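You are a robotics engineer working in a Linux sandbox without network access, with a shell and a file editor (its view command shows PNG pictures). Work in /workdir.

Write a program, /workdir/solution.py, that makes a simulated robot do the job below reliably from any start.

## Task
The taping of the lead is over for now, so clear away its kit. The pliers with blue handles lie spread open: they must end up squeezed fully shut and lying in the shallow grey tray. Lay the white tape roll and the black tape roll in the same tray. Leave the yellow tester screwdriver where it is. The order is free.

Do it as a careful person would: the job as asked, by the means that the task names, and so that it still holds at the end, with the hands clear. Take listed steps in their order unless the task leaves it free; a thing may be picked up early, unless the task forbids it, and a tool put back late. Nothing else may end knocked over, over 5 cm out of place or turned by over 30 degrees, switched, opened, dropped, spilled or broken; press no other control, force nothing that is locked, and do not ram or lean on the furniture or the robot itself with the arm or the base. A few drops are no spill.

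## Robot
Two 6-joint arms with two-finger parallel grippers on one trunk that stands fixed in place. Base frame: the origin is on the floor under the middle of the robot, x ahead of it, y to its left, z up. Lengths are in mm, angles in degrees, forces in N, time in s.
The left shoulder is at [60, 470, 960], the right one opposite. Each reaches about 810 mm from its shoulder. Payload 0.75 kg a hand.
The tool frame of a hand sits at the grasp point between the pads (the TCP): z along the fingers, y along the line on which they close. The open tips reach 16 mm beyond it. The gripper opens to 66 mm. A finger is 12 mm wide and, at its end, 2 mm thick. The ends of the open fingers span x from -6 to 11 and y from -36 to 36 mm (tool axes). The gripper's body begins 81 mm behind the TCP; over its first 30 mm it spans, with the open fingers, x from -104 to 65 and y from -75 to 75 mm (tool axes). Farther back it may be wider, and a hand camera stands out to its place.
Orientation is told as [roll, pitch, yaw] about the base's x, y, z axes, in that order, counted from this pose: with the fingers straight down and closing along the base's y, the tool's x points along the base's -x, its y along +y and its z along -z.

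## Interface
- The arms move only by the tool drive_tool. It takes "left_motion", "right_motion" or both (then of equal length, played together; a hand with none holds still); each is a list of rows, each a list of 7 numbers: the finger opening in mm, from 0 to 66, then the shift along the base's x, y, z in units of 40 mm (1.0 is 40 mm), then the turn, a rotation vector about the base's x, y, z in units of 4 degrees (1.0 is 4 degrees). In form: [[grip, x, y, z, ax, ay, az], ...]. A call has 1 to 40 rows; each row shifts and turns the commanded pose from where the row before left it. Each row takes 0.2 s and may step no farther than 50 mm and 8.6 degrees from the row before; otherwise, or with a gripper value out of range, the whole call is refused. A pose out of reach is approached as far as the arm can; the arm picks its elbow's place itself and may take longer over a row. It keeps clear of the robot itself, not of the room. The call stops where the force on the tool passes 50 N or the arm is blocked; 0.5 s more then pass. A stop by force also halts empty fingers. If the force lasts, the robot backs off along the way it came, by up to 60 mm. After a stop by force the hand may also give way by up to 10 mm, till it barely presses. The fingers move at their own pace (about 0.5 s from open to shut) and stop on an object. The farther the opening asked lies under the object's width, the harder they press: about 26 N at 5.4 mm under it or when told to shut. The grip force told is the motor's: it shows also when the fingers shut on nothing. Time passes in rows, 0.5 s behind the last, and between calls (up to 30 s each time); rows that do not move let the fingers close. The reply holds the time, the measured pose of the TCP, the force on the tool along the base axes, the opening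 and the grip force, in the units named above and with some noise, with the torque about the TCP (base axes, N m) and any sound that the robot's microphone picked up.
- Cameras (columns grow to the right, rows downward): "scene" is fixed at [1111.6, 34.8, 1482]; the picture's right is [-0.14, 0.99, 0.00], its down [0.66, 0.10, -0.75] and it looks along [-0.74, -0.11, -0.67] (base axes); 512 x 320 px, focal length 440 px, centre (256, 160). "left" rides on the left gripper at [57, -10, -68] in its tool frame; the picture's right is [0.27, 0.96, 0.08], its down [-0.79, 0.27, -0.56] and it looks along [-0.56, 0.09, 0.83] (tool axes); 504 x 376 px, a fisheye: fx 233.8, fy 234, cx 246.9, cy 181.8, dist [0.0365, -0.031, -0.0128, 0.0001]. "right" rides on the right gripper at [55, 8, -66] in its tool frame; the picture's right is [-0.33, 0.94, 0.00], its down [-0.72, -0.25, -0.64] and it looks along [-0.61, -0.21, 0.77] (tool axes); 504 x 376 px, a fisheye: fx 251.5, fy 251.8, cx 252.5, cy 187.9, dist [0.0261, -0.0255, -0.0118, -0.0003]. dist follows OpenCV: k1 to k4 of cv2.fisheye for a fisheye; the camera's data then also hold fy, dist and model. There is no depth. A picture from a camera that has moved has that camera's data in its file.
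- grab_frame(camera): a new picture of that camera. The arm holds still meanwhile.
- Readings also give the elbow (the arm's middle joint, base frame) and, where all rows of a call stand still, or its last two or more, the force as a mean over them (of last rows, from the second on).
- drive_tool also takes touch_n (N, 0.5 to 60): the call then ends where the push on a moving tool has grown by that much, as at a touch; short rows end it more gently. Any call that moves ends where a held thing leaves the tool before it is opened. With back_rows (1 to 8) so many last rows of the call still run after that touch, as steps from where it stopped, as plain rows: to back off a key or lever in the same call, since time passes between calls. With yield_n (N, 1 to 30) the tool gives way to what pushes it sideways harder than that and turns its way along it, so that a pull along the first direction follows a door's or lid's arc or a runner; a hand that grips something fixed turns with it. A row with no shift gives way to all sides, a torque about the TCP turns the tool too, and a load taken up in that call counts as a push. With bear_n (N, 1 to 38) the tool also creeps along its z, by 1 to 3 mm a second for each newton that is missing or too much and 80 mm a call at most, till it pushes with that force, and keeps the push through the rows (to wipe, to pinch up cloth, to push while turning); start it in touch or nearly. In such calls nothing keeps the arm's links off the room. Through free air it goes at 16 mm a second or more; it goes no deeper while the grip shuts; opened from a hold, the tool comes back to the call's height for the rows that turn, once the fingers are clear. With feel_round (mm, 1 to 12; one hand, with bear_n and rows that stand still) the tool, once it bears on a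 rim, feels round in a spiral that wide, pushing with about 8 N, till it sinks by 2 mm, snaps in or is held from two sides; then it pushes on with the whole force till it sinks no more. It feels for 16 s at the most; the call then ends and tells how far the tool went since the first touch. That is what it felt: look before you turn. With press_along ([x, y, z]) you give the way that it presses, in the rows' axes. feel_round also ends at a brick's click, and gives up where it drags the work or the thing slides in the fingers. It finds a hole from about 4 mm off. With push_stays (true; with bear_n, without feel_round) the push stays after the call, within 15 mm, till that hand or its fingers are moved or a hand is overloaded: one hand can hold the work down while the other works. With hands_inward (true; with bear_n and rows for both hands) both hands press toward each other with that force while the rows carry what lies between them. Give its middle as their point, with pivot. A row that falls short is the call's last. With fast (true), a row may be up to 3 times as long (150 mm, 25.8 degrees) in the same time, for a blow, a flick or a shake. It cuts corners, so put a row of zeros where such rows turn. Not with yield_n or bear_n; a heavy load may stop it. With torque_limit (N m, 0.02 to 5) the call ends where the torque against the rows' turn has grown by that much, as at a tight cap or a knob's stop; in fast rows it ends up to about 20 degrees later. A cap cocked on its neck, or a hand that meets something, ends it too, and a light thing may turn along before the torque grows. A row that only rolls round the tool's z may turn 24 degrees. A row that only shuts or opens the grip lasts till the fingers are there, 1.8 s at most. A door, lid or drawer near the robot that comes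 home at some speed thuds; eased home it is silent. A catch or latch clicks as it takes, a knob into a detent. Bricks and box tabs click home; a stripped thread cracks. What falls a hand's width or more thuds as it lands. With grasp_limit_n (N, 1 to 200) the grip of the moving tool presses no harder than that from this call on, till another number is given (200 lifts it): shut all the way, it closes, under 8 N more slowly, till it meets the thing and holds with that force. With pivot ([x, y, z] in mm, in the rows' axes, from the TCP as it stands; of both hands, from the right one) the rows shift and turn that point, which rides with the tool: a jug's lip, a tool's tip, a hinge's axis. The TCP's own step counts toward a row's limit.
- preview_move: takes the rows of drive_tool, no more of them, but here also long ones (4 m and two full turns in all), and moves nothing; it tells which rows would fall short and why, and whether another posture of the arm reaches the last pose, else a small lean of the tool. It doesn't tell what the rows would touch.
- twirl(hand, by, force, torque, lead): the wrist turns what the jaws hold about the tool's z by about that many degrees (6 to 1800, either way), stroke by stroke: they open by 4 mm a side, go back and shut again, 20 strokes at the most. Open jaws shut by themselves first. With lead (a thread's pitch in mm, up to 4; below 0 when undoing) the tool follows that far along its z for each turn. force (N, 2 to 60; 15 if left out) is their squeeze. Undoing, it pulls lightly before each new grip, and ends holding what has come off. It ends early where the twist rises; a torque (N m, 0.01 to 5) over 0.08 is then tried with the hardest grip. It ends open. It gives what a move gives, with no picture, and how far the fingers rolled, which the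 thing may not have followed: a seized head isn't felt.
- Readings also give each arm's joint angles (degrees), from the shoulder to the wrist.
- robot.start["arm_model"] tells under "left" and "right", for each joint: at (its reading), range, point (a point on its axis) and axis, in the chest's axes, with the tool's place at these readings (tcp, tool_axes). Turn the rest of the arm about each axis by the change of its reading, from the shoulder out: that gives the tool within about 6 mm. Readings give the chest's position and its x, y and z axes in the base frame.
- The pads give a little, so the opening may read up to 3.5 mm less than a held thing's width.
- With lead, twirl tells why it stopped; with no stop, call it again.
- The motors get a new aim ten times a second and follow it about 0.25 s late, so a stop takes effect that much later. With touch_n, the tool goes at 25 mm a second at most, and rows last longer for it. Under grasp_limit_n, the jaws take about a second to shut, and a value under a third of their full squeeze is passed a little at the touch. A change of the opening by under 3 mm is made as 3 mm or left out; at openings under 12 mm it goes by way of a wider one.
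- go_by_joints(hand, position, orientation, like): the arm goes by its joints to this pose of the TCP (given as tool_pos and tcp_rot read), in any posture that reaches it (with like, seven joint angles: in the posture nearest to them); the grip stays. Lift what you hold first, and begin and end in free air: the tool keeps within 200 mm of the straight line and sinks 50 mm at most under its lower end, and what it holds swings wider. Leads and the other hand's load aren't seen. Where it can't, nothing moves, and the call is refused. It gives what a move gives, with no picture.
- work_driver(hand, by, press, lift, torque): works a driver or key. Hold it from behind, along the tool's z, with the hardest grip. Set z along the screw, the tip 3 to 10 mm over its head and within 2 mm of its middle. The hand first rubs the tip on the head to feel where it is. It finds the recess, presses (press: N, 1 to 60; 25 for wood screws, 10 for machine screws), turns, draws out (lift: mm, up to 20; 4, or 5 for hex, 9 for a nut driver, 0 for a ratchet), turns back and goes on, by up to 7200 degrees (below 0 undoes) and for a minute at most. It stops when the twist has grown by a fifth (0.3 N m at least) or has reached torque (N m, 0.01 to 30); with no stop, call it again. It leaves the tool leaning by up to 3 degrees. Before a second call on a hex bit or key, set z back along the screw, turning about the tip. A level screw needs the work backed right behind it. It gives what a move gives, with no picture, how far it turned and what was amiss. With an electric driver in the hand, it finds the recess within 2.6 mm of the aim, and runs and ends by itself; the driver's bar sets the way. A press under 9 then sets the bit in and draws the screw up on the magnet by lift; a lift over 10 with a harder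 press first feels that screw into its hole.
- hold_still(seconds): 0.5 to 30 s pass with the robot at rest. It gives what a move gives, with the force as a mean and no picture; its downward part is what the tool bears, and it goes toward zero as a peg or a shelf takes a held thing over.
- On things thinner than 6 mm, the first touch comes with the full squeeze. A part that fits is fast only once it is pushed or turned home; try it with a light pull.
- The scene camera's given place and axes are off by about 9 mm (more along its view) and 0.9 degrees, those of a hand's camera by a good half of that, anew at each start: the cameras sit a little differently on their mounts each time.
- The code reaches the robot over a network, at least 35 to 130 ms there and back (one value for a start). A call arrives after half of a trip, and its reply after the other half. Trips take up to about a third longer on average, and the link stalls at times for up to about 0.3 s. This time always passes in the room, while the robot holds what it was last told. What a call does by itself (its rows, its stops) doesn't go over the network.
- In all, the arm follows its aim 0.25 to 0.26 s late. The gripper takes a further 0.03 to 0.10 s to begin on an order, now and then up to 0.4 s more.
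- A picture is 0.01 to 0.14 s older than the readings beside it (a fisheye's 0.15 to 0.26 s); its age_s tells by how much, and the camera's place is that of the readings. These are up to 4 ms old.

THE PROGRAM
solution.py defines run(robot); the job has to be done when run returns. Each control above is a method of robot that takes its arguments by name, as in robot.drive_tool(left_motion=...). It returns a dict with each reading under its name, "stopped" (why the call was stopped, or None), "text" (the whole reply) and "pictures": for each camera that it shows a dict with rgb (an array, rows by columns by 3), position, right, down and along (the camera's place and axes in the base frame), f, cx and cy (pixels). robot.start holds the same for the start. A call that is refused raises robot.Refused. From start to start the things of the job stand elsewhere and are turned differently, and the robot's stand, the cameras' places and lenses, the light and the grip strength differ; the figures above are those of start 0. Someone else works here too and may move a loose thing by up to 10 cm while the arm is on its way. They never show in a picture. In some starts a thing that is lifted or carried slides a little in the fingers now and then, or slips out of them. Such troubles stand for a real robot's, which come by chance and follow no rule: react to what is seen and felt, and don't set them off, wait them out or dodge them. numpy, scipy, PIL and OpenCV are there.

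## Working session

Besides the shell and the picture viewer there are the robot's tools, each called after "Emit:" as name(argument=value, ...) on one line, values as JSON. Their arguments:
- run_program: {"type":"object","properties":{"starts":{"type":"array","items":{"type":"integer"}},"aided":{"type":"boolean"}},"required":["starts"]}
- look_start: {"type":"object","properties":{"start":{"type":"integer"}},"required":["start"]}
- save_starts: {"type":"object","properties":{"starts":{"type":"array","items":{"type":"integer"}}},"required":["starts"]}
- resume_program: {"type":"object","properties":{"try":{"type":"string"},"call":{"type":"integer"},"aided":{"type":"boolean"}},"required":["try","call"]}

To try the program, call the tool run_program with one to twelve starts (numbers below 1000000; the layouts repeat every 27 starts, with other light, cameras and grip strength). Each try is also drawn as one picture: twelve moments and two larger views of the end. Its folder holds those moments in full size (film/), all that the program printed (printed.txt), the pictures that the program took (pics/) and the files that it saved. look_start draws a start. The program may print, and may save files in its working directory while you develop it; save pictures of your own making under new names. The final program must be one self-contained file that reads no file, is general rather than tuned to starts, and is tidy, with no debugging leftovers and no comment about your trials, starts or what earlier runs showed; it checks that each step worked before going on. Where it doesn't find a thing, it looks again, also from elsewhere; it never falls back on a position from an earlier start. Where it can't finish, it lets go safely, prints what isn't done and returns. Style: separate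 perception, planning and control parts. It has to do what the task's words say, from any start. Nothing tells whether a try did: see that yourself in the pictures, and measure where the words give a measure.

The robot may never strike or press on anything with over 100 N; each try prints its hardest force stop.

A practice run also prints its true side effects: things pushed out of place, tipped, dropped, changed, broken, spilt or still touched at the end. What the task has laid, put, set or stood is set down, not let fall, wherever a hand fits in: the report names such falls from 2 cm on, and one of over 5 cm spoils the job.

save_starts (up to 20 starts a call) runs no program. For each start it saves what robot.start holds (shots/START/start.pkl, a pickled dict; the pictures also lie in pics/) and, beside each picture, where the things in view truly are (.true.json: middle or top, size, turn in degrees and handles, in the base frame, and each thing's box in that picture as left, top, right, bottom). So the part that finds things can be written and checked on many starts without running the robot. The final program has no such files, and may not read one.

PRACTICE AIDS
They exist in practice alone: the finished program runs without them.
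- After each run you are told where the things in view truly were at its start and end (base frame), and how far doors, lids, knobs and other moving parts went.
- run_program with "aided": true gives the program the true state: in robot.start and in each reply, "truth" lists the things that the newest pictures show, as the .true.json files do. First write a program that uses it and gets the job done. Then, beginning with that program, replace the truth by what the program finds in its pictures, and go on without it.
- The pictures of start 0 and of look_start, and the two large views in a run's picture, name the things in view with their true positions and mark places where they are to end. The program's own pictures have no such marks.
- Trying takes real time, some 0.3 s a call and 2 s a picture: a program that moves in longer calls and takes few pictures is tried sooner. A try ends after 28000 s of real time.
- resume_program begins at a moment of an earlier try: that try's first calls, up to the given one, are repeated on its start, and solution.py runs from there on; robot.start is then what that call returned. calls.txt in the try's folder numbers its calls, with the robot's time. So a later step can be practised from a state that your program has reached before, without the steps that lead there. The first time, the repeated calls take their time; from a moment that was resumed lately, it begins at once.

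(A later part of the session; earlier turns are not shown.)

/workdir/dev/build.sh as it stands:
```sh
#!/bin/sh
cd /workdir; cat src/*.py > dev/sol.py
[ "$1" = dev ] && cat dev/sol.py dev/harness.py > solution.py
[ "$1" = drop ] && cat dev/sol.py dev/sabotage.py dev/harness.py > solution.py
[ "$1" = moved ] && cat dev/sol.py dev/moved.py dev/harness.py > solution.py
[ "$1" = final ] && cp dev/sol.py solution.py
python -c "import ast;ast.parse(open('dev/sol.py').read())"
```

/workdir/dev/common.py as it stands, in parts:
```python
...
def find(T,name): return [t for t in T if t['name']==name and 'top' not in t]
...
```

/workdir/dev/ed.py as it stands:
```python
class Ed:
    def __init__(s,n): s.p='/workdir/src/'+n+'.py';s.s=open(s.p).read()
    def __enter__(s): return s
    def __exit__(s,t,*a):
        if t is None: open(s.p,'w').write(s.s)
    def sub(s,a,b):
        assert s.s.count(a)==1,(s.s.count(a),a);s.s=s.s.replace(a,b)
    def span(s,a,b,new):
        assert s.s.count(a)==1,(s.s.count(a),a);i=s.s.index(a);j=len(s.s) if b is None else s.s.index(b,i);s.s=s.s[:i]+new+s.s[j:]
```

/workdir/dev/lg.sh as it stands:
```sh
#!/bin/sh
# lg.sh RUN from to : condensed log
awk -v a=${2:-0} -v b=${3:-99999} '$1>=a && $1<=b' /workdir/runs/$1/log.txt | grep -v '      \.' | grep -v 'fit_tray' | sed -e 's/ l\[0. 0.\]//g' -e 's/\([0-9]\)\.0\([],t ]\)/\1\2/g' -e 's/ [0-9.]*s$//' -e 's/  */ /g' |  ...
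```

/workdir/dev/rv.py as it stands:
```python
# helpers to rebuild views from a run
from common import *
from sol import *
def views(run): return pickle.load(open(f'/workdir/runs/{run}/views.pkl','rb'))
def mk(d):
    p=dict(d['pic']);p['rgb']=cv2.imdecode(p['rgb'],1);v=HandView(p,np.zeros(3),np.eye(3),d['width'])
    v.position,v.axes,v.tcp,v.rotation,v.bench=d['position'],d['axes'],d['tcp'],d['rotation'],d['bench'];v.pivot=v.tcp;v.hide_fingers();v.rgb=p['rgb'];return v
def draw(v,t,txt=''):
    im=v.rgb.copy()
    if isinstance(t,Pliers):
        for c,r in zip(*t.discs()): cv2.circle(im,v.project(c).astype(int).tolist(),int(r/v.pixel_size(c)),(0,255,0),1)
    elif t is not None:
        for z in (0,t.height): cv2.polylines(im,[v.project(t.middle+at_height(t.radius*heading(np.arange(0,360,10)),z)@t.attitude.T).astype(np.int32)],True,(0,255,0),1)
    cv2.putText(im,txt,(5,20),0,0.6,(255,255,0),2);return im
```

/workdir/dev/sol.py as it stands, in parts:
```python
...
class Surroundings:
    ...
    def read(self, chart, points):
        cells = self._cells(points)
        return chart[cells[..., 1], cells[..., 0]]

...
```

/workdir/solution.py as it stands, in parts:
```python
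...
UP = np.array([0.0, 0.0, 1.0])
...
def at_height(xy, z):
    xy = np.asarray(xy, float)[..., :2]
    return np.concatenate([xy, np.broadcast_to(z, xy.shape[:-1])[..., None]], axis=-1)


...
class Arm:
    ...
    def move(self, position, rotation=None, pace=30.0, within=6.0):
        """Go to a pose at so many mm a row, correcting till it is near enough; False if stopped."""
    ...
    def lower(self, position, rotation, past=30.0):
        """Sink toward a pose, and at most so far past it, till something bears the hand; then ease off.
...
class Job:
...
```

```bash
cd /workdir && cat > dev/sl.py <<'E'
import sys,re,glob
for f in sorted(glob.glob('/workdir/runs/'+sys.argv[1]+'/log.txt')):
  L=open(f).read().split('\n')
  for i,l in enumerate(L):
    if 'choose_transfer' in l and 'slide>' in l:
        print(f[14:-8],re.sub(r' +',' ',l[l.find('<plan'):])[:110])
        j=next((k for k in range(i,len(L)) if ' lower ' in L[k] or 'SETBACK' in L[k]),None)
        if j is None or 'SETBACK' in L[j]: print('     setback');continue
        e=next(k for k in range(j,len(L)) if ' stow ' in L[k])
        for l in [x for x in L[j:e] if '      .' in x][:-2]: print('    ',re.sub(r'[ ,]+',' ',l)[:90])
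E
python dev/sl.py '032_start329011'; python dev/sl.py '032_start57' | head -80
```

```text
032_start329011 <plan 2.1 right <hold [-44.9 -40.7 15.6] [90. 0. 10.]> py295 <pliers [ 341.4 -283.4 695. ] y259.9 l[0. 0.] s0.
      50.7 . r 3 [252.2 -274.6 712.2] [0.6 8.3 23.0] [7.3 -3.0 13.3] 0.0 
      51.7 . r 2 [251.1 -272.8 713.7] [0.5 8.1 23.8] [6.2 4.9 -12.0] 0.0 
      52.6 . r 2 [252.3 -275.3 715.2] [0.9 8.4 22.9] [3.3 4.5 -11.5] 0.0 
      58.2 . r 25 [305.1 -237.6 715.3] [0.9 8.7 -12.3] [-5.5 -5.0 7.1] 0.0 
      59.0 . r 1 [306.2 -236.7 714.8] [1.0 8.7 -12.3] [-13.2 -8.9 18.6] 0.0 
      59.8 . r 1 [306.7 -236.3 714.7] [1.5 9.1 -12.4] [-14.0 -9.5 30.7] 0.0 
      60.8 . r 1 [308.4 -234.7 714.9] [2.0 8.9 -12.3] [1.8 1.3 2.4] 0.4 stopped in row 1 (right
032_start329011 <plan 1.7 right <hold [-43.6 47.9 15.7] [60. 0. 5.]> py253 <pliers [ 275. -284.5 693.8] y288.3 l[0. 0.] s0.984
      96.0 . r 3 [366.7 -261.8 713.2] [1.3 4.9 -48.3] [-7.9 -5.8 5.4] 0.0 
      101.4 . r 24 [307.9 -226.6 716.6] [1.4 3.7 -13.9] [9.2 8.0 -10.0] 0.0 
      102.2 . r 1 [307.4 -226.2 715.9] [1.8 3.7 -13.9] [4.4 3.3 6.7] 0.0 
      103.0 . r 1 [306.3 -227.2 713.1] [1.4 3.8 -14.0] [2.9 -0.2 16.0] 0.0 
      103.7 . r 1 [306.4 -227.2 712.9] [1.4 3.8 -14.0] [2.8 -0.2 27.4] 0.0 
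      104.5 . r 1 [306.4 -227.2 712.8] [1.4 3.6 -14.0] [-1.9 -4.0 32.5] 0.0 
      105.3 . r 1 [306.3 -227.2 713.2] [1.4 3.7 -14.0] [1.9 3.2 6.6] 0.0 
032_start57 <plan 1.7 right <hold [-49.4 -40.8 15.6] [90. 0. 10.]> py259 <pliers [ 377.8 -432. 854.8] y224.1 l[0. 0.] s1.0
      43.3 . r 3 [313.3 -357.4 871.4] [2.1 10.4 -10.2] [-3.9 0.0 0.5] 0.0 
      44.3 . r 2 [313.3 -357.7 876.4] [2.2 10.3 -10.1] [-0.2 -0.4 -11.2] 0.0 
      45.4 . r 2 [315.3 -356.9 875.9] [2.4 9.8 -10.1] [-3.7 -2.2 3.8] 0.0 
      46.4 . r 2 [313.7 -357.4 874.0] [2.1 10.2 -10.2] [1.5 -0.9 5.4] 0.0 
      52.1 . r 25 [383.8 -367.9 873.3] [0.9 11.5 -45.7] [-14.3 -1.5 -0.8] 0.0 
      53.0 . r 1 [385.5 -368.6 872.8] [1.4 11.4 -45.6] [2.2 1.8 7.8] 0.0 
      53.9 . r 1 [385.4 -368.7 871.7] [1.2 11.5 -45.6] [-5.5 0.6 9.9] 0.0 
      54.7 . r 1 [385.7 -368.9 871.5] [1.6 11.7 -45.5] [2.5 0.2 21.6] 0.0 
      55.5 . r 1 [385.8 -368.9 871.4] [1.8 11.7 -45.5] [1.4 -0.6 24.9] 0.0 
      56.4 . r 1 [385.9 -368.9 871.3] [1.8 11.7 -45.5] [-1.3 -2.0 29.8] 0.0 
      57.2 . r 1 [385.4 -368.9 871.8] [1.7 11.8 -45.5] [-12.3 -1.7 0.0] 0.0 
032_start57 <plan 0.1 right <hold [-47.9 46.2 16. ] [30. 0. 0.]> py222 <pliers [ 314. -397.9 852.1] y267.1 l[0. 0.] s1.089
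     setback
032_start57 <plan 0.1 right <hold [-48.2 46.2 16. ] [30. 0. 0.]> py222 <pliers [ 314. -398.7 852.4] y267.1 l[0. 0.] s1.094
      116.4 . r 3 [424.9 -422.9 870.9] [-0.2 1.8 -107.4] [-8.5 -1.1 0.1] 0.0 
      123.3 . r 31 [361.7 -355.6 872.0] [1.7 1.2 -62.2] [13.4 2.7 -3.1] 0.0 
      124.1 . r 1 [361.2 -354.2 871.3] [1.9 1.2 -62.6] [6.1 -0.2 5.4] 0.0 
      124.9 . r 1 [361.2 -354.1 871.1] [1.9 1.2 -62.7] [-3.7 -4.4 4.4] 0.0 
      125.8 . r 1 [361.2 -354.1 871.1] [1.9 1.2 -62.7] [-3.8 -3.6 11.3] 0.0 
      126.6 . r 1 [361.3 -354.1 871.0] [1.9 1.2 -62.7] [-3.4 -3.4 14.5] 0.0 
      127.5 . r 1 [361.4 -354.1 870.9] [2.0 1.1 -62.7] [-4.7 -4.9 19.4] 0.0 
      128.3 . r 1 [361.1 -354.2 871.1] [1.8 1.0 -63.2] [0.2 -2.1 3.3] 0.0 
032_start57 <plan -0.6 right <hold [-46.8 45. 16. ] [-0. 0. 0.]> py278 <pliers [ 284.9 -424.7 853.9] y312.7 l[0. 0.] s1.07
      164.9 . r 3 [358.2 -358.4 871.1] [-0.5 1.9 -83.4] [-8.1 -2.9 0.7] 0.0 
      170.5 . r 25 [289.3 -362.0 873.5] [1.2 1.6 -48.7] [12.3 4.8 -3.9] 0.0 
      171.3 . r 1 [288.3 -361.8 871.9] [1.3 1.5 -48.4] [1.4 -0.2 8.0] 0.0 
      172.2 . r 1 [288.3 -361.8 871.0] [1.4 1.3 -48.4] [-4.8 -5.7 18.9] 0.0 
      173.0 . r 1 [288.3 -361.8 870.9] [1.4 1.3 -48.4] [-4.0 -2.7 28.2] 0.0 
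      173.9 . r 1 [288.4 -361.9 870.8] [1.4 1.3 -48.4] [-6.1 -6.1 34.7] 0.0 
      174.7 . r 1 [288.2 -361.9 871.1] [1.4 1.5 -48.5] [2.9 3.7 4.3] 0.0 
032_start57 <plan 0.7 right <hold [-47.3 -46.2 16. ] [-30. 0. 0.]> py317 <pliers [ 329. -399.7 853.2] y281.6 l[0. 0.] s1.0
      212.7 . r 3 [228.8 -418.0 870.8] [0.8 1.6 -74.4] [-4.9 0.5 7.9] 0.0 
      213.7 . r 2 [228.3 -417.8 873.6] [0.7 1.6 -74.4] [2.4 -1.9 -12.0] 0.0 
      219.2 . r 24 [275.3 -364.6 873.2] [-0.6 0.8 -107.6] [-10.5 -6.1 -0.3] 0.0 
      220.0 . r 1 [274.7 -362.7 871.4] [-0.6 0.8 -108.0] [2.1 -1.0 7.1] 0.0 
      220.8 . r 1 [274.7 -362.7 871.0] [-0.6 1.0 -108.1] [3.2 -0.2 22.9] 0.0 
      221.7 . r 1 [274.9 -362.8 870.9] [-0.6 1.1 -108.1] [-1.0 -1.2 31.1] 0.0 
      222.5 . r 1 [274.9 -363.0 870.7] [-0.6 1.3 -108.1] [-3.9 -5.3 43.4] 0.0 
      223.6 . r 1 [276.6 -363.6 871.2] [-0.2 1.7 -108.4] [1.6 -0.4 -0.7] 9.9 stopped in row 1 (
032_start57 <plan 6.3 right <hold [-49.6 -40. 15.4] [90. 0. 15.]> py274 <pliers [ 365.3 -421.7 853. ] y238.7 l[0. 0.] s1.0
     setback
032_start57 <plan -0.6 right <hold [-47.1 0. 16. ] [-0. 0. 0.]> py274 <pliers [ 323.8 -426.2 853. ] y274.0 l[0. 0.] s1.079
      279.2 . r 3 [325.5 -369.0 871.0] [-0.1 2.4 -86.7] [4.1 2.3 2.6] 30.1 
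      280.6 . r 4 [319.0 -379.8 872.2] [-0.5 2.5 -86.9] [13.4 4.9 -6.5] 30.1 
      281.4 . r 1 [320.4 -380.4 871.5] [0.0 2.3 -87.4] [4.5 0.2 5.2] 30.1 
      282.3 . r 1 [321.0 -380.5 871.2] [0.2 2.3 -87.5] [-0.4 -0.3 10.0] 30.1 
      283.1 . r 1 [322.0 -380.2 870.9] [0.5 2.4 -87.5] [-1.0 -0.8 15.2] 30.1 
      284.0 . r 1 [322.1 -380.2 870.8] [0.5 2.4 -87.5] [-3.8 -1.9 23.7] 30.1 
      284.8 . r 1 [322.3 -380.2 870.7] [0.5 2.4 -87.5] [-9.3 -2.0 29.8] 30.1 
      285.7 . r 1 [322.0 -380.3 870.9] [0.5 2.4 -87.5] [-0.6 1.5 6.5] 30.1 
032_start57 <plan 2.3 right <hold [-49.3 -40. 15.4] [90. 0. 15.]> py274 <pliers [ 370.7 -439.2 854.4] y229.1 l[0. 0.] s1.0
      320.6 . r 3 [280.2 -377.5 870.8] [2.3 13.9 4.1] [-2.9 -2.5 3.6] 0.0 
      321.7 . r 2 [279.3 -377.9 872.7] [2.3 14.2 4.1] [-0.1 0.2 -9.8] 0.0 
      328.5 . r 31 [370.8 -375.3 873.8] [2.0 15.6 -41.0] [-12.9 -0.4 0.1] 0.0 
      329.4 . r 1 [372.8 -375.4 871.6] [2.5 15.4 -41.0] [4.0 0.5 13.8] 0.0 
      330.2 . r 1 [372.8 -375.4 871.5] [2.6 15.4 -40.9] [2.1 0.2 18.9] 0.0 
      331.1 . r 1 [373.0 -375.5 871.4] [2.7 15.4 -40.9] [6.0 -0.1 24.5] 0.0 
      331.9 . r 1 [373.0 -375.5 871.3] [2.8 15.4 -40.9] [0.1 -0.1 29.6] 0.0 
      332.7 . r 1 [372.7 -375.5 871.6] [2.7 15.5 -40.9] [-7.9 0.0 4.3] 0.0 
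```

```bash
cd /workdir && python - <<'E'
import re,glob,numpy as np
free=[];peak=[]
for f in sorted(glob.glob('runs/0[23]*/log.txt')):
    L=open(f).read().split('\n');seq=[]
    for l in L:
        if '      .' in l:
            m=re.match(r'\s*([\d.]+)\s+\. (\w) (\d+) \[(.*?)\] \[(.*?)\] \[(.*?)\]',l)
            if not m: continue
            n=int(m[3]);p=eval(m[4]);F=eval(m[6])
            if n!=1: seq=[]
            seq.append((p[2],F[2],float(m[1]),np.linalg.norm(F)))
        elif ' lower ' in l and len(seq)>2:
            a=np.array(seq);zend=a[:,0].min()
            k=[i for i in range(1,len(a)) if a[i,0]>zend+2 and i<a[:,0].argmin()]
            if k:
                i=max(k,key=lambda i:a[i,1]);free.append((a[i,1],round(a[i,0]-zend,1),f[5:-8],a[i,2]))
            peak.append((a[1:,1].max(),round(a[1:,3].max()),f[5:-8],a[-1,2]));seq=[]
print(len(free),np.percentile([x[0] for x in free],[50,90,99]));print(*sorted(free)[-8:],sep='\n')
print(np.percentile([x[0] for x in peak],[10,50,90,99]));print(*sorted(peak)[-14:],sep='\n')
E
```

```text
414 [ 5.9  7.4 10.1]
(np.float64(8.4), np.float64(16.7), '027_start78', np.float64(215.2))
(np.float64(9.0), np.float64(12.0), '032_start57', np.float64(205.2))
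(np.float64(10.1), np.float64(2.1), '022_start55', np.float64(114.0))
(np.float64(10.1), np.float64(4.8), '029_start621003', np.float64(59.7))
(np.float64(10.3), np.float64(2.8), '025_start63', np.float64(47.0))
(np.float64(14.0), np.float64(2.2), '022_start54', np.float64(103.6))
(np.float64(17.5), np.float64(11.3), '027_start72', np.float64(43.7))
(np.float64(20.9), np.float64(12.7), '026_start50', np.float64(45.6))
[ 7.7   12.95  22.97  33.974]
(np.float64(29.8), 30, '032_start57', np.float64(57.2))
(np.float64(29.8), 31, '032_start57', np.float64(285.7))
(np.float64(29.8), 31, '032_start57', np.float64(319.2))
(np.float64(30.3), 47, '021_start20', np.float64(48.1))
(np.float64(30.7), 35, '032_start329011', np.float64(60.8))
(np.float64(31.5), 35, '027_start80', np.float64(49.3))
(np.float64(31.7), 35, '027_start70', np.float64(66.8))
(np.float64(32.0), 38, '032_start43', np.float64(92.4))
(np.float64(32.5), 33, '032_start329011', np.float64(105.3))
(np.float64(34.7), 36, '032_start57', np.float64(174.7))
(np.float64(34.7), 38, '026_start43', np.float64(66.8))
(np.float64(43.4), 44, '032_start57', np.float64(223.6))
(np.float64(46.2), 47, '027_start76', np.float64(54.7))
(np.float64(48.8), 49, '032_start57', np.float64(211.2))
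```

```bash
cd /workdir/dev && python - <<'E'
from ed import Ed
with Ed('g_job') as e:
    e.sub('''        if arm.move(at_height(position, arm.position[2] + 2.0), rotation, pace=10.0, within=10.0):
            arm.lower(position - 8.0 * UP, rotation)
''','''        arm.move(at_height(position, arm.position[2] + 2.0), rotation, pace=10.0, within=10.0)
        if arm.holds_something:
            arm.move(at_height(arm.position, position[2]))
''')
with Ed('f_control') as e:
    e.sub('''        self.width = reply[f"{self.name}_width"]
''','''        self.width = reply[f"{self.name}_width"]
        self.upward_force = reply[f"{self.name}_wrist_force"][2]
''')
    e.sub('''            if stalls > 1 and above - (drop - depth) > (7.5 if far else 3.5):
''','''            if self.upward_force > 25.0 or stalls > 1 and above - (drop - depth) > (7.5 if far else 3.5):
''')
E
cd .. && dev/build.sh dev && cat >> solution.py <<'E'
SLIDE_COST=-2.0
_sl=Job.slide
def _slide(s,*a):
    _sl(s,*a);globals()['SLIDE_COST']=3.0
Job.slide=_slide
E
```

```text
(no output)
```

Emit:
run_program(starts=[329011,621003,57,70,74,62], aided=true)

```text
start 329011: the program ran to its end; ended at 278 s after 200 calls; force stops 0; side effects: none; picture: runs/033_start329011/film.png
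truly, at the start (base frame, mm): pliers handle middle [339.0, -298.0, 704.0], turned to 25.0 degrees (shut 0.0, open 32.0); combination pliers middle [296.0, -311.0, 704.0], turned -78.0 degrees; bench tray top [378.0, 77.0, 700.0], turned -107.0 degrees; insulating tape roll middle [353.0, 252.0, 705.0], turned -136.0 degrees; insulating tape roll middle [387.0, 324.0, 705.0], turned -86.0 degrees; bench tray middle [378.0, 77.0, 708.0], turned -107.0 degrees; light bulb middle [609.0, 187.0, 723.0], turned -130.0 degrees; hand lamp holder middle [650.0, 146.0, 716.0], turned -130.0 degrees
truly, at the end (base frame, mm): pliers handle middle [369.0, 69.0, 707.0], turned to 0.1 degrees (shut 0.0, open 32.0); combination pliers middle [365.0, 47.0, 707.0], turned 10.0 degrees; bench tray top [378.0, 78.0, 700.0], turned -108.0 degrees; insulating tape roll middle [315.0, 107.0, 708.0], turned -88.0 degrees; insulating tape roll middle [378.0, 125.0, 708.0], turned -173.0 degrees
truly, parts that move: pliers handle turns from 0 (shut) to 32 (open) degrees: 25 at the start, -0 to 25 on the way, 0.1 at the end; socket one switch turns from -22 (shut) to 22 (open) degrees: -22 at the start, -22 to -22 on the way, -22 at the end; socket two switch turns from -22 (shut) to 22 (open) degrees: -22 at the start, -22 to -22 on the way, -22 at the end; bulb holder switch turns from -22 (shut) to 22 (open) degrees: -22 at the start, -22 to -22 on the way, -22 at the end; battery tester slider slides from 0 (shut) to 12 (open) mm: 0 at the start, 0 to 0 on the way, 0 at the end; main breaker turns from -32 (shut) to 32 (open) degrees: 32 at the start, 32 to 32 on the way, 32 at the end
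The shut pliers and both rolls lie in the tray.
t 277.5 looks 36

start 621003: the program ran to its end; ended at 394 s after 276 calls; force stops 0; side effects: none; picture: runs/033_start621003/film.png
truly, at the start (base frame, mm): pliers handle middle [369.0, -440.0, 862.0], turned to 25.0 degrees (shut 0.0, open 32.0); combination pliers middle [322.0, -424.0, 862.0], turned -113.0 degrees; bench tray top [502.0, -140.0, 858.0], turned -88.0 degrees; insulating tape roll middle [288.0, 18.0, 863.0], turned -128.0 degrees; insulating tape roll middle [457.0, 184.0, 863.0], turned 29.0 degrees; battery tester slider middle [379.0, 563.0, 884.0], slid to 0.0 (shut 0.0, open 13.0); battery tester middle [407.0, 597.0, 869.0], turned -93.0 degrees; bulb holder switch middle [593.0, 469.0, 930.0], turned to -22.0 degrees (shut -22.0, open 22.0); socket two switch middle [587.0, 368.0, 930.0], turned to -22.0 degrees (shut -22.0, open 22.0); blackened bulb middle [671.0, 464.0, 994.0], turned -93.0 degrees; socket one switch middle [581.0, 278.0, 930.0], turned to -22.0 degrees (shut -22.0, open 22.0); main breaker middle [638.0, 578.0, 934.0], turned to 32.0 degrees (shut -32.0, open 32.0); bench tray middle [502.0, -140.0, 866.0], turned -88.0 degrees; top tool chest drawer middle [538.0, 488.0, 657.0], slid to 0.0 (shut 0.0, open 484.0)
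truly, at the end (base frame, mm): pliers handle middle [487.0, -126.0, 865.0], turned to 0.0 degrees (shut 0.0, open 32.0); combination pliers middle [494.0, -150.0, 865.0], turned 37.0 degrees; bench tray top [507.0, -137.0, 858.0], turned -87.0 degrees; insulating tape roll middle [529.0, -196.0, 867.0], turned -45.0 degrees; insulating tape roll middle [430.0, -102.0, 867.0], turned -34.0 degrees; battery tester slider middle [379.0, 563.0, 884.0], slid to 0.0 (shut 0.0, open 13.0); battery tester middle [407.0, 597.0, 869.0], turned -93.0 degrees; bulb holder switch middle [593.0, 469.0, 930.0], turned to -22.0 degrees (shut -22.0, open 22.0); socket two switch middle [587.0, 368.0, 930.0], turned to -22.0 degrees (shut -22.0, open 22.0); blackened bulb middle [671.0, 464.0, 994.0], turned -93.0 degrees; main breaker middle [638.0, 578.0, 934.0], turned to 32.0 degrees (shut -32.0, open 32.0); socket one switch middle [581.0, 278.0, 930.0], turned to -22.0 degrees (shut -22.0, open 22.0)
truly, parts that move: pliers handle turns from 0 (shut) to 32 (open) degrees: 25 at the start, -0 to 25 on the way, 0 at the end; battery tester slider slides from 0 (shut) to 13 (open) mm: 0 at the start, 0 to 0 on the way, 0 at the end; bulb holder switch turns from -22 (shut) to 22 (open) degrees: -22 at the start, -22 to -22 on the way, -22 at the end; socket two switch turns from -22 (shut) to 22 (open) degrees: -22 at the start, -22 to -22 on the way, -22 at the end; socket one switch turns from -22 (shut) to 22 (open) degrees: -22 at the start, -22 to -22 on the way, -22 at the end; main breaker turns from -32 (shut) to 32 (open) degrees: 32 at the start, 32 to 32 on the way, 32 at the end; top tool chest drawer slides from 0 (shut) to 484 (open) mm: 0 at the start, 0 to 0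 on the way, 0 at the end; top parts chest drawer slides from 0 (shut) to 484 (open) mm: 0 at the start, 0 to 0 on the way, 0 at the end
pliers: no longer where it was seen
black roll: no longer where it was seen
The shut pliers and both rolls lie in the tray.
t 394.2 looks 54

start 57: the program ran to its end; ended at 407 s after 275 calls; force stops 0; side effects: none; picture: runs/033_start57/film.png
truly, at the start (base frame, mm): pliers handle middle [369.0, -440.0, 862.0], turned to 25.0 degrees (shut 0.0, open 32.0); combination pliers middle [322.0, -424.0, 862.0], turned -114.0 degrees; bench tray top [502.0, -140.0, 858.0], turned -88.0 degrees; insulating tape roll middle [288.0, 18.0, 863.0], turned -128.0 degrees; insulating tape roll middle [457.0, 184.0, 863.0], turned 29.0 degrees; battery tester slider middle [379.0, 563.0, 884.0], slid to 0.0 (shut 0.0, open 13.0); battery tester middle [407.0, 597.0, 869.0], turned -94.0 degrees; bulb holder switch middle [593.0, 469.0, 930.0], turned to -22.0 degrees (shut -22.0, open 22.0); socket two switch middle [587.0, 368.0, 930.0], turned to -22.0 degrees (shut -22.0, open 22.0); blackened bulb middle [671.0, 464.0, 994.0], turned -94.0 degrees; main breaker middle [639.0, 578.0, 934.0], turned to 32.0 degrees (shut -32.0, open 32.0); socket one switch middle [581.0, 278.0, 930.0], turned to -22.0 degrees (shut -22.0, open 22.0); bench tray middle [502.0, -140.0, 866.0], turned -88.0 degrees
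truly, at the end (base frame, mm): pliers handle middle [489.0, -131.0, 865.0], turned to 0.0 degrees (shut 0.0, open 32.0); combination pliers middle [496.0, -154.0, 865.0], turned 37.0 degrees; bench tray top [506.0, -143.0, 858.0], turned -87.0 degrees; insulating tape roll middle [427.0, -110.0, 867.0], turned -145.0 degrees; insulating tape roll middle [547.0, -195.0, 867.0], turned 41.0 degrees; socket one switch middle [581.0, 278.0, 930.0], turned to -22.0 degrees (shut -22.0, open 22.0)
truly, parts that move: pliers handle turns from 0 (shut) to 32 (open) degrees: 25 at the start, -0 to 25 on the way, 0 at the end; battery tester slider slides from 0 (shut) to 13 (open) mm: 0 at the start, 0 to 0 on the way, 0 at the end; bulb holder switch turns from -22 (shut) to 22 (open) degrees: -22 at the start, -22 to -22 on the way, -22 at the end; socket two switch turns from -22 (shut) to 22 (open) degrees: -22 at the start, -22 to -22 on the way, -22 at the end; main breaker turns from -32 (shut) to 32 (open) degrees: 32 at the start, 32 to 32 on the way, 32 at the end; socket one switch turns from -22 (shut) to 22 (open) degrees: -22 at the start, -22 to -22 on the way, -22 at the end; top parts chest drawer slides from 0 (shut) to 484 (open) mm: 0 at the start, 0 to 0 on the way, 0 at the end
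pliers: no longer where it was seen
The shut pliers and both rolls lie in the tray.
t 407.4 looks 53

start 70: the program ran to its end; ended at 283 s after 194 calls; force stops 0; side effects: none; picture: runs/033_start70/film.png
truly, at the start (base frame, mm): pliers handle middle [339.0, -298.0, 704.0], turned to 25.0 degrees (shut 0.0, open 32.0); combination pliers middle [296.0, -311.0, 704.0], turned -78.0 degrees; bench tray top [378.0, 77.0, 700.0], turned -107.0 degrees; insulating tape roll middle [353.0, 252.0, 705.0], turned -136.0 degrees; insulating tape roll middle [387.0, 324.0, 705.0], turned -86.0 degrees; bench tray middle [378.0, 77.0, 708.0], turned -107.0 degrees; light bulb middle [609.0, 187.0, 723.0], turned -130.0 degrees; hand lamp holder middle [650.0, 146.0, 716.0], turned -130.0 degrees
truly, at the end (base frame, mm): pliers handle middle [390.0, 65.0, 707.0], turned to 0.0 degrees (shut 0.0, open 32.0); combination pliers middle [391.0, 87.0, 707.0], turned -162.0 degrees; bench tray top [378.0, 75.0, 700.0], turned -107.0 degrees; insulating tape roll middle [426.0, 22.0, 708.0], turned 147.0 degrees; insulating tape roll middle [332.0, 134.0, 708.0], turned -128.0 degrees; battery tester slider middle [399.0, 644.0, 721.0], slid to 0.0 (shut 0.0, open 12.0); battery tester middle [427.0, 674.0, 709.0], turned -97.0 degrees; socket one switch middle [568.0, 376.0, 759.0], turned to -22.0 degrees (shut -22.0, open 22.0)
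truly, parts that move: pliers handle turns from 0 (shut) to 32 (open) degrees: 25 at the start, -0 to 25 on the way, 0 at the end; battery tester slider slides from 0 (shut) to 12 (open) mm: 0 at the start, 0 to 0 on the way, 0 at the end; socket one switch turns from -22 (shut) to 22 (open) degrees: -22 at the start, -22 to -22 on the way, -22 at the end; socket two switch turns from -22 (shut) to 22 (open) degrees: -22 at the start, -22 to -22 on the way, -22 at the end; bulb holder switch turns from -22 (shut) to 22 (open) degrees: -22 at the start, -22 to -22 on the way, -22 at the end; main breaker turns from -32 (shut) to 32 (open) degrees: 32 at the start, 32 to 32 on the way, 32 at the end
The shut pliers and both rolls lie in the tray.
t 282.7 looks 34

start 74: the program ran to its end; ended at 269 s after 208 calls; force stops 0; side effects: none; picture: runs/033_start74/film.png
truly, at the start (base frame, mm): pliers handle middle [509.0, -286.0, 721.0], turned to 25.0 degrees (shut 0.0, open 32.0); combination pliers middle [510.0, -331.0, 721.0], turned -2.0 degrees; bench tray top [413.0, -157.0, 717.0], turned -100.0 degrees; insulating tape roll middle [276.0, 8.0, 722.0], turned 61.0 degrees; insulating tape roll middle [450.0, 166.0, 722.0], turned -4.0 degrees; bench tray middle [413.0, -157.0, 725.0], turned -100.0 degrees; light bulb middle [591.0, 56.0, 740.0], turned -126.0 degrees; socket one switch middle [537.0, 241.0, 777.0], turned to -22.0 degrees (shut -22.0, open 22.0); hand lamp holder middle [634.0, 18.0, 733.0], turned -126.0 degrees
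truly, at the end (base frame, mm): pliers handle middle [406.0, -143.0, 724.0], turned to 0.0 degrees (shut 0.0, open 32.0); combination pliers middle [408.0, -164.0, 724.0], turned 25.0 degrees; bench tray top [412.0, -155.0, 717.0], turned -101.0 degrees; insulating tape roll middle [441.0, -210.0, 725.0], turned 151.0 degrees; insulating tape roll middle [384.0, -105.0, 725.0], turned -122.0 degrees; socket one switch middle [537.0, 241.0, 777.0], turned to -22.0 degrees (shut -22.0, open 22.0)
truly, parts that move: pliers handle turns from 0 (shut) to 32 (open) degrees: 25 at the start, -0 to 25 on the way, 0 at the end; socket one switch turns from -22 (shut) to 22 (open) degrees: -22 at the start, -22 to -22 on the way, -22 at the end; battery tester slider slides from 0 (shut) to 12 (open) mm: -0 at the start, -0 to -0 on the way, -0 at the end; bulb holder switch turns from -22 (shut) to 22 (open) degrees: -22 at the start, -22 to -22 on the way, -22 at the end; main breaker turns from -32 (shut) to 32 (open) degrees: 32 at the start, 32 to 32 on the way, 32 at the end; socket two switch turns from -22 (shut) to 22 (open) degrees: -22 at the start, -22 to -22 on the way, -22 at the end
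The shut pliers and both rolls lie in the tray.
t 268.6 looks 36

start 62: the program ran to its end; ended at 289 s after 227 calls; force stops 0; side effects: none; picture: runs/033_start62/film.png
truly, at the start (base frame, mm): pliers handle middle [680.0, 465.0, 770.0], turned to 25.0 degrees (shut 0.0, open 32.0); combination pliers middle [719.0, 434.0, 770.0], turned 47.0 degrees; bench tray top [528.0, 637.0, 765.0], turned -52.0 degrees; insulating tape roll middle [411.0, 755.0, 771.0], turned -29.0 degrees; insulating tape roll middle [400.0, 844.0, 771.0], turned -15.0 degrees; bench tray middle [528.0, 637.0, 774.0], turned -52.0 degrees
truly, at the end (base frame, mm): pliers handle middle [528.0, 648.0, 773.0], turned to 0.0 degrees (shut 0.0, open 32.0); combination pliers middle [521.0, 625.0, 773.0], turned 4.0 degrees; bench tray top [526.0, 638.0, 765.0], turned -52.0 degrees; insulating tape roll middle [557.0, 709.0, 775.0], turned -31.0 degrees; insulating tape roll middle [491.0, 560.0, 775.0], turned -46.0 degrees; bench tray middle [526.0, 638.0, 774.0], turned -52.0 degrees
truly, parts that move: pliers handle turns from 0 (shut) to 32 (open) degrees: 25 at the start, -0 to 25 on the way, 0 at the end; top parts chest drawer slides from 0 (shut) to 485 (open) mm: 0 at the start, 0 to 0 on the way, 0 at the end; second parts chest drawer slides from 0 (shut) to 485 (open) mm: 0 at the start, 0 to 0 on the way, 0 at the end; third parts chest drawer slides from 0 (shut) to 485 (open) mm: 0 at the start, 0 to 0 on the way, 0 at the end; socket one switch turns from -22 (shut) to 22 (open) degrees: -22 at the start, -22 to -22 on the way, -22 at the end; socket two switch turns from -22 (shut) to 22 (open) degrees: -22 at the start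, -22 to -22 on the way, -22 at the end; bulb holder switch turns from -22 (shut) to 22 (open) degrees: -22 at the start, -22 to -22 on the way, -22 at the end
white roll: no firm grip
The shut pliers and both rolls lie in the tray.
t 289.4 looks 40
```

```bash
cd /workdir && for r in 033_start621003 033_start57; do grep -h "choose_transfer\|SETBACK\| locate \|check_tray" runs/$r/log.txt | sed 's/  */ /g' | cut -c1-190; echo; done; grep -h "choose_transfer\|SETBACK\| lower" runs/033_start62/log.txt | sed 's/  */ /g' | cut -c1-190
```

```text
 21.8 locate pliers -> right 3.3s
 21.8 choose_transfer right pliers -> <plan 0.9 right <hold [-49.4 -42.5 16. ] [90. 0. 0.]> py258 <pliers [ 376.5 -432.1 856. ] y223.4 l[0. 0.] s1.074 24.7 sc1.10> slide> 0.7s
 29.8 stow SETBACK no longer where it was seen
 38.2 locate pliers -> right 1.1s
 38.2 choose_transfer right pliers -> <plan 0.8 right <hold [-47.4 -43.8 16. ] [30. 0. 0.]> py259 <pliers [ 378. -431.1 855.6] y224.4 l[0. 0.] s1.077 24.7 sc1.10> slide> 0.5s
 81.2 locate pliers -> right 1.0s
 81.2 choose_transfer right pliers -> <plan 4.2 right <hold [ 1.6 0. 17.7] [ -0. 0. -20.]> py223 <pliers [ 472.1 -151.1 856.2] y38.5 l[0. 0.] s1.097 0.0 sc1.09> to tray> 3.1s
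 153.8 check_tray right -> None 1.0s
 161.6 locate white roll -> right 2.8s
 161.6 choose_transfer right white roll -> <plan 0.4 right <hold [ 2.5 0. 16. ] [-0. 0. 0.]> py10 <white roll [ 520.2 -197. 857.8] y92.6 l[0. 0.] s1.024 0.0 sc1.05> to tray> 1.8s
 223.2 check_tray right -> None 1.1s
 237.2 locate black roll -> left 2.7s
 237.2 choose_transfer left black roll -> <plan 10.4 left <hold [-3.4 0. 17.2] [ -0. 0. -40.]> py70 <black roll [453.4 -93.4 851.7] y-71.8 l[0. 0.] s1.069 0.0 sc0.75> to tray> 0.6s
 249.8 grip SETBACK no longer where it was seen
 249.8 stow SETBACK no longer where it was seen
 263.3 locate black roll -> left 1.5s
 270.4 choose_transfer left black roll -> <plan 8.2 left <hold [ 2.5 0. 16. ] [-0. 0. 0.]> py320 <black roll [330.1 11. 849.2] y-45.0 l[0. 0.] s1.059 0.0 sc0.89> relay> 2.1s
 333.6 locate black roll -> right 1.6s
 333.6 choose_transfer right black roll -> <plan 0.2 right <hold [ 1.9 0. 16.6] [-0. 0. -5.]> py60 <black roll [ 422.8 -106.1 858.4] y2.3 l[0. 0.] s1.052 0.0 sc0.91> to tray> 0.7s
 388.7 check_tray right -> None 0.9s

 21.6 locate pliers -> right 3.8s
 21.6 choose_transfer right pliers -> <plan -0.4 right <hold [-47.1 45. 16. ] [-0. 0. 0.]> py259 <pliers [ 304.4 -417.5 853.7] y294.2 l[0. 0.] s1.078 24.8 sc1.10> slide> 0.7s
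 31.2 stow SETBACK no longer where it was seen
 42.1 locate pliers -> right 1.3s
 42.1 choose_transfer right pliers -> <plan 0.8 right <hold [-48.4 -42.8 16. ] [60. 0. 0.]> py259 <pliers [ 377.7 -432.9 854.1] y223.9 l[0. 0.] s1.080 24.9 sc1.10> slide> 0.6s
 85.9 locate pliers -> right 1.3s
 85.9 choose_transfer right pliers -> <plan 5.4 right <hold [ 4.9 0. 17.7] [ -0. 0. -20.]> py221 <pliers [ 478.3 -154.3 855.3] y37.6 l[0. 0.] s1.093 0.0 sc1.10> to tray> 3.1s
 161.2 check_tray right -> None 1.0s
 169.1 locate white roll -> right 2.7s
 169.1 choose_transfer right white roll -> <plan 0.2 right <hold [ 2.5 0. 16. ] [-0. 0. 0.]> py20 <white roll [ 420.4 -107.3 855.1] y2.7 l[0. 0.] s1.029 0.0 sc1.07> to tray> 1.9s
 226.4 check_tray right -> None 1.0s
 268.8 locate black roll -> left 8.7s
 276.3 choose_transfer left black roll -> <plan 8.3 left <hold [ 2.5 0. 16. ] [-0. 0. 0.]> py320 <black roll [327. 8.4 848.9] y-45.0 l[0. 0.] s1.054 0.0 sc0.88> relay> 2.5s
 343.7 locate black roll -> right 1.9s
 343.7 choose_transfer right black roll -> <plan 0.2 right <hold [ 1.9 0. 16.6] [-0. 0. -5.]> py60 <black roll [ 537.9 -195.9 859.3] y77.9 l[0. 0.] s1.051 0.0 sc0.93> to tray> 0.7s
 401.6 check_tray right -> None 1.0s

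 25.1 choose_transfer left pliers -> <plan 4.3 left <hold [-48.8 -46.1 17.8] [-60. 0. -25.]> py59 <pliers [664.5 475.2 761.3] y14.4 l[0. 0.] s1.073 25.2 sc1.10> slide> 0.6s
 43.8 lower left [709.6 374.8 778.5] -> 0.8 0.0s
 64.1 choose_transfer left pliers -> <plan 6.4 left <hold [ 3.5 0. 17.7] [ -0. 0. -20.]> py14 <pliers [506.1 632.6 763.8] y3.9 l[0. 0.] s1.071 0.0 sc1.10> to tray> 3.5s
 88.1 lower left [674.5 456.4 778.1] -> 1.0 0.0s
 116.7 lower left [514.2 637.1 783.4] -> 0.3 0.0s
 134.0 choose_transfer left white roll -> <plan 0.0 left <hold [ 2.5 0. 16. ] [-0. 0. 0.]> py60 <white roll [490.4 561.5 765.6] y22.9 l[0. 0.] s1.022 0.0 sc1.06> to tray> 1.7s
 151.7 lower left [412.9 758.2 777.8] -> 4.9 0.0s
 157.6 grip SETBACK no firm grip
 157.6 stow SETBACK no firm grip
 164.4 choose_transfer left white roll -> <plan 0.1 left <hold [ 2.5 0. 16. ] [-0. 0. 0.]> py70 <white roll [557.2 711.5 762.9] y67.7 l[0. 0.] s1.033 0.0 sc1.06> to tray> 1.8s
 184.2 lower left [413.8 758.8 777. ] -> 1.1 0.0s
 210.0 lower left [559.2 713.5 783.1] -> -2.1 0.0s
 229.3 choose_transfer left black roll -> <plan 0.0 left <hold [ 2.5 0. 16. ] [-0. 0. 0.]> py50 <black roll [490.5 558.4 763. ] y23.1 l[0. 0.] s1.055 0.0 sc0.91> to tray> 0.7s
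 246.5 lower left [401. 846.6 778.4] -> 0.0 0.0s
 274.4 lower left [490.7 561.5 781.5] -> -0.4 0.0s
```

```bash
cd /workdir && W=230 dev/lg.sh 033_start621003 224 264 | grep -v "plan_\|grip_cost"; echo; W=230 dev/lg.sh 033_start57 227 269 | grep -v "plan_\|grip_cost"; sed -n 1,12p dev/t18.py
```

```text
 234.4 LOOK#32 left [ 406.5 179.2 1075.7] bench 845.0~5.4 [-2.5 3.1 -0.9] 0.3s now0 pliers[494, -150, 865]y37t0 W[528, -196, 867]y-45t0 B[457, 184, 863]y29t0 tray[507, -138, 866]y-87t0
 234.4 find_thing black roll [451.1 183.8 845. ] 150 -> (<black roll [463.7 179.4 845. ] y0 s1.060 0 sc0.74> <black roll [425.8 214.7 845. ] y0 s1.070 0 sc0.30> <black roll [575.8 246.9 845. ] y0 s0.871 0 sc0.16>)
 234.4 fit_thing -> <black roll [463.7 179.4 845. ] y0 s1.060 0 sc0.74>
 234.4 follow black roll [451.1 183.8 856.4] -> <black roll [463.7 179.4 845. ] y0 s1.060 0 sc0.74>
 237.2 LOOK#33 left [ 467.4 217.7 1015.1] bench 848.7~4.2 [-3. 3.8 -0.5] 0.4s now0 pliers[494, -150, 865]y37t0 W[528, -196, 867]y-45t0 B[457, 184, 863]y29t0 tray[507, -138, 866]y-87t0
 237.2 fit_thing -> <black roll [462.4 179.9 848.7] y0 s0.962 0 sc0.33>
 237.2 find_thing black roll [463.7 179.4 848.7] 150 -> (<black roll [458.9 178.7 848.7] y0 s1.069 0 sc0.75> <black roll [602.3 247.1 848.7] y0 s1.020 0 sc0.34> <black roll [571.1 242.9 848.7] y0 s0.913 0 sc0.29>)
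 237.2 fit_thing -> <black roll [458.9 178.7 848.7] y0 s1.069 0 sc0.75>
 237.2 follow black roll [463.7 179.4 845. ] -> <black roll [458.9 178.7 848.7] y0 s1.069 0 sc0.75>
 237.2 locate black roll -> left
 237.2 choose_transfer left black roll -> <plan 10.4 left <hold [-3.4 0. 17.2] [ -0. 0. -40.]> py70 <black roll [453.4 -93.4 851.7] y-71.8 s1.069 0 sc0.75> to tray>
 246.6 LOOK#34 left [446.5 152.7 940.1] bench 848.7~11.9 [-3. 3.8 -0.5] 0.3s now0 pliers[494, -150, 865]y37t0 W[528, -196, 867]y-45t0 B[457, 184, 863]y29t0 tray[507, -138, 866]y-87t0
 246.6 fit_thing -> <black roll [463.2 184. 848.7] y0 s1.100 0 sc0.45>
 246.6 follow black roll [458.9 178.7 848.7] -> <black roll [463.2 184. 848.7] y0 s1.100 0 sc0.57>
 249.8 LOOK#35 left [453.2 157.6 896.5] bench 848.7~12.5 [-3. 3.8 -0.5] 0.3s now0 pliers[494, -150, 865]y37t0 W[528, -196, 867]y-45t0 B[457, 184, 863]y29t0 tray[507, -138, 866]y-87t0
 249.8 fit_thing -> <black roll [463. 183.3 848.7] y0 s1.123 0 sc0.17>
 249.8 find_thing black roll [458.9 178.7 848.7] 150 -> (<black roll [463.1 195.2 848.7] y0 s1.180 0 sc0.44> <black roll [386.2 159.9 848.7] y0 s1.100 0 sc0.24> <black roll [523.8 122.7 848.7] y0 s1.096 0 sc0.15>)
 249.8 fit_thing -> <black roll [463.3 195.1 848.7] y0 s1.185 0 sc0.44>
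 249.8 follow black roll [458.9 178.7 848.7] -> None
 249.8 grip SETBACK no longer where it was seen
 249.8 stow SETBACK no longer where it was seen
 260.2 LOOK#36 left [ 414.4 177.2 1085.1] bench 849.2~5.4 [-2.7 4.5 -0.5] 0.4s now0 pliers[494, -150, 865]y37t0 W[528, -196, 867]y-45t0 B[457, 184, 863]y29t0 tray[507, -138, 866]y-87t0
 260.2 fit_thing -> <black roll [462.6 184.1 849.2] y0 s1.091 0 sc0.16>
 260.2 find_thing black roll [463.2 184. 849.2] 150 -> (<black roll [457.3 177.4 849.2] y0 s1.045 0 sc0.74> <black roll [569.8 243. 849.2] y0 s1.090 0 sc0.25> <black roll [597.9 288.3 849.2] y0 s1.046 0 sc0.25>)
 260.2 fit_thing -> <black roll [457.3 177.4 849.2] y0 s1.045 0 sc0.74>
 260.2 follow black roll [463.2 184. 848.7] -> <black roll [457.3 177.4 849.2] y0 s1.045 0 sc0.74>
 263.3 LOOK#37 left [ 456.5 219.5 1017.6] bench 849.8~4.2 [-2.6 4.2 -0.5] 0.4s now0 pliers[494, -150, 865]y37t0 W[528, -196, 867]y-45t0 B[457, 184, 863]y29t0 tray[507, -138, 866]y-87t0
 263.3 fit_thing -> <black roll [458.1 179.8 849.8] y0 s1.059 0 sc0.77>
 263.3 follow black roll [457.3 177.4 849.2] -> <black roll [458.1 179.8 849.8] y0 s1.059 0 sc0.89>
 263.3 locate black roll -> left

 233.2 SCENE#5 [ 9.1 -2.1 0. ] <tray [ 503.6 -140.3 858.4] y3.5 [246.5 204.9] sc0.78 n4>
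 233.2 find_thing black roll [ 503.6 -140.3 858.4] 520 -> (<black roll [224.2 287.9 858.4] y0 s1.130 0 sc0.51> <black roll [ 163. -535.4 858.4] y0 s1.038 0 sc0.42> <black roll [457.6 177. 858.4] y0 s1.031 0 sc0.37>)
 238.5 LOOK#30 left [ 240.8 203.9 1081.1] bench 848.5~5.8 [-2.3 4.9 1.1] 0.3s now0 pliers[496, -154, 865]y37t0 W[427, -110, 867]y-145t0 B[457, 184, 863]y29t0
 238.5 find_thing black roll [224.2 287.9 848.5] 150 -> (<black roll [216.8 145.3 848.5] y0 s0.905 0 sc0.38> <black roll [277.1 318.4 848.5] y0 s1.172 0 sc0.29> <black roll [107. 411.8 848.5] y0 s0.852 0 sc0.28>)
 238.5 follow black roll [224.2 287.9 858.4] -> None
 242 LOOK#31 left [ 241.9 317.4 1082.9] bench 847.1~5.6 [-2.8 4.4 0.3] 0.4s now0 pliers[496, -154, 865]y37t0 W[427, -110, 867]y-145t0 B[457, 184, 863]y29t0
 242 find_thing black roll [224.2 287.9 847.1] 150 -> (<black roll [270.7 322.6 847.1] y0 s1.088 0 sc0.28> <black roll [153.9 399.8 847.1] y0 s1.070 0 sc0.25> <black roll [270.6 347.1 847.1] y0 s0.942 0 sc0.23>)
 242 follow black roll [224.2 287.9 858.4] -> None
 251.2 LOOK#32 right [ 465. -207.8 1074.2] bench 858.3~5 [-1.5 -0.5 -0.8] 0.4s now0 pliers[496, -154, 865]y37t0 W[427, -110, 867]y-145t0 B[457, 184, 863]y29t0 tray[506, -143, 866]y-87t0
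 251.2 find_thing black roll [ 512. -135.6 858.3] 150 -> (<black roll [ 425.8 -107.7 858.3] y0 s1.029 0 sc0.80> <black roll [ 405.6 -181.9 858.3] y0 s0.905 0 sc0.26> <black roll [427.3 -18.7 858.3] y0 s0.823 0 sc0.25>)
 251.2 follow black roll [ 512. -135.6 847.1] -> None
 254.3 LOOK#33 right [ 426.4 -160.2 1086. ] bench 856.1~5.2 [-2. -0.4 -1.2] 0.4s now0 pliers[496, -154, 865]y37t0 W[427, -110, 867]y-145t0 B[457, 184, 863]y29t0 tray[506, -143, 866]y-87t0
 254.3 find_thing black roll [ 512. -135.6 856.1] 150 -> (<black roll [ 427.3 -108.5 856.1] y0 s1.026 0 sc0.87> <black roll [428.9 -18.8 856.1] y0 s0.963 0 sc0.34> <black roll [392.3 -20. 856.1] y0 s1.039 0 sc0.21>)
 254.3 follow black roll [ 512. -135.6 847.1] -> None
 265.4 LOOK#34 left [ 429.5 147.7 1071.6] bench 850.2~5.2 [-2.7 4.1 -1.6] 0.5s now0 pliers[496, -154, 865]y37t0 W[427, -110, 867]y-145t0 B[457, 184, 863]y29t0 tray[506, -143, 866]y-87t0
 265.4 find_thing black roll [512. 124.4 850.2] 150 -> (<black roll [457.8 178.1 850.2] y0 s1.048 0 sc0.73> <black roll [587.2 122.3 850.2] y0 s0.913 0 sc0.34> <black roll [615.2 85.3 850.2] y0 s1.159 0 sc0.33>)
 265.4 fit_thing -> <black roll [457.8 178.1 850.2] y0 s1.048 0 sc0.73>
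 265.4 follow black roll [512. 124.4 847.1] -> <black roll [457.8 178.1 850.2] y0 s1.048 0 sc0.73>
 268.8 LOOK#35 left [ 456.8 218.1 1012.6] bench 851.1~4.2 [-3.4 3.9 -1.4] 0.5s now0 pliers[496, -154, 865]y37t0 W[427, -110, 867]y-145t0 B[457, 184, 863]y29t0 tray[506, -143, 866]y-87t0
 268.8 fit_thing -> <black roll [456.8 179.4 851.1] y0 s1.054 0 sc0.76>
 268.8 follow black roll [457.8 178.1 850.2] -> <black roll [456.8 179.4 851.1] y0 s1.054 0 sc0.88>
 268.8 locate black roll -> left
# t18.py RUN:look ... : views with the next fit drawn
from rv import *
import sys,re
ims=[]
for a in sys.argv[1:]:
    run,k=a.split(':');k=int(k);v=mk(views(run)[k]);L=open(f'/workdir/runs/{run}/log.txt').read().split(f'LOOK#{k} ')[1].split('LOOK#')[0]
    m=re.search(r'fit_thing +-> <([a-z ]*) \[([^]]*)\] y(\S+) l\[([^]]*)\] s(\S+) (\S+) sc(\S+)>',L);t=None
    if m:
        kw=dict(name=m[1],middle=np.array(m[2].split(),float),yaw=float(m[3]),lean=np.array(m[4].split(),float),scale=float(m[5]))
        t=Pliers(spread=float(m[6]),**kw) if m[1]=='pliers' else Roll(**kw)
    im=v.rgb.copy()
    if isinstance(t,Pliers):
```

```bash
cd /workdir && cp -r src dev/bak/src_033 && dev/build.sh final && awk 'length>120' solution.py | wc -l && tail -3 solution.py && grep -n "SLIDE_COST" solution.py && md5sum solution.py && python -c "
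for bases,ls in ((range(131000,999999,71000),[16,3,8,15,1,2,4,5,7,9,10,12]),(range(152000,999999,69000),[14,17,18,21,22,24,26,20,23,6,0,25])):
  print([b+(l-b)%27 for b,l in zip(bases,ls)])
"
```

```text
0
            print(f"Can't go on: {trouble!r}")
    left_over = job.left_over()
    print("Not done: " + ", ".join(left_over) if left_over else "The shut pliers and both rolls lie in the tray.")
953:SLIDE_COST = 3.0        # of shifting the pliers on the bench before they are picked up
1302:    plans = [replace(plan, cost=plan.cost + grip_cost(arm, plan.goal, surroundings) + SLIDE_COST, kind="slide")
1608c6a82773be30f2441ae4fae9662b  solution.py
[131020, 202017, 273005, 344022, 415018, 486002, 557014, 628025, 699010, 770022, 841006, 912018]
[152024, 221012, 290025, 359013, 428026, 497013, 566000, 635006, 704021, 773016, 842022, 911005]
```

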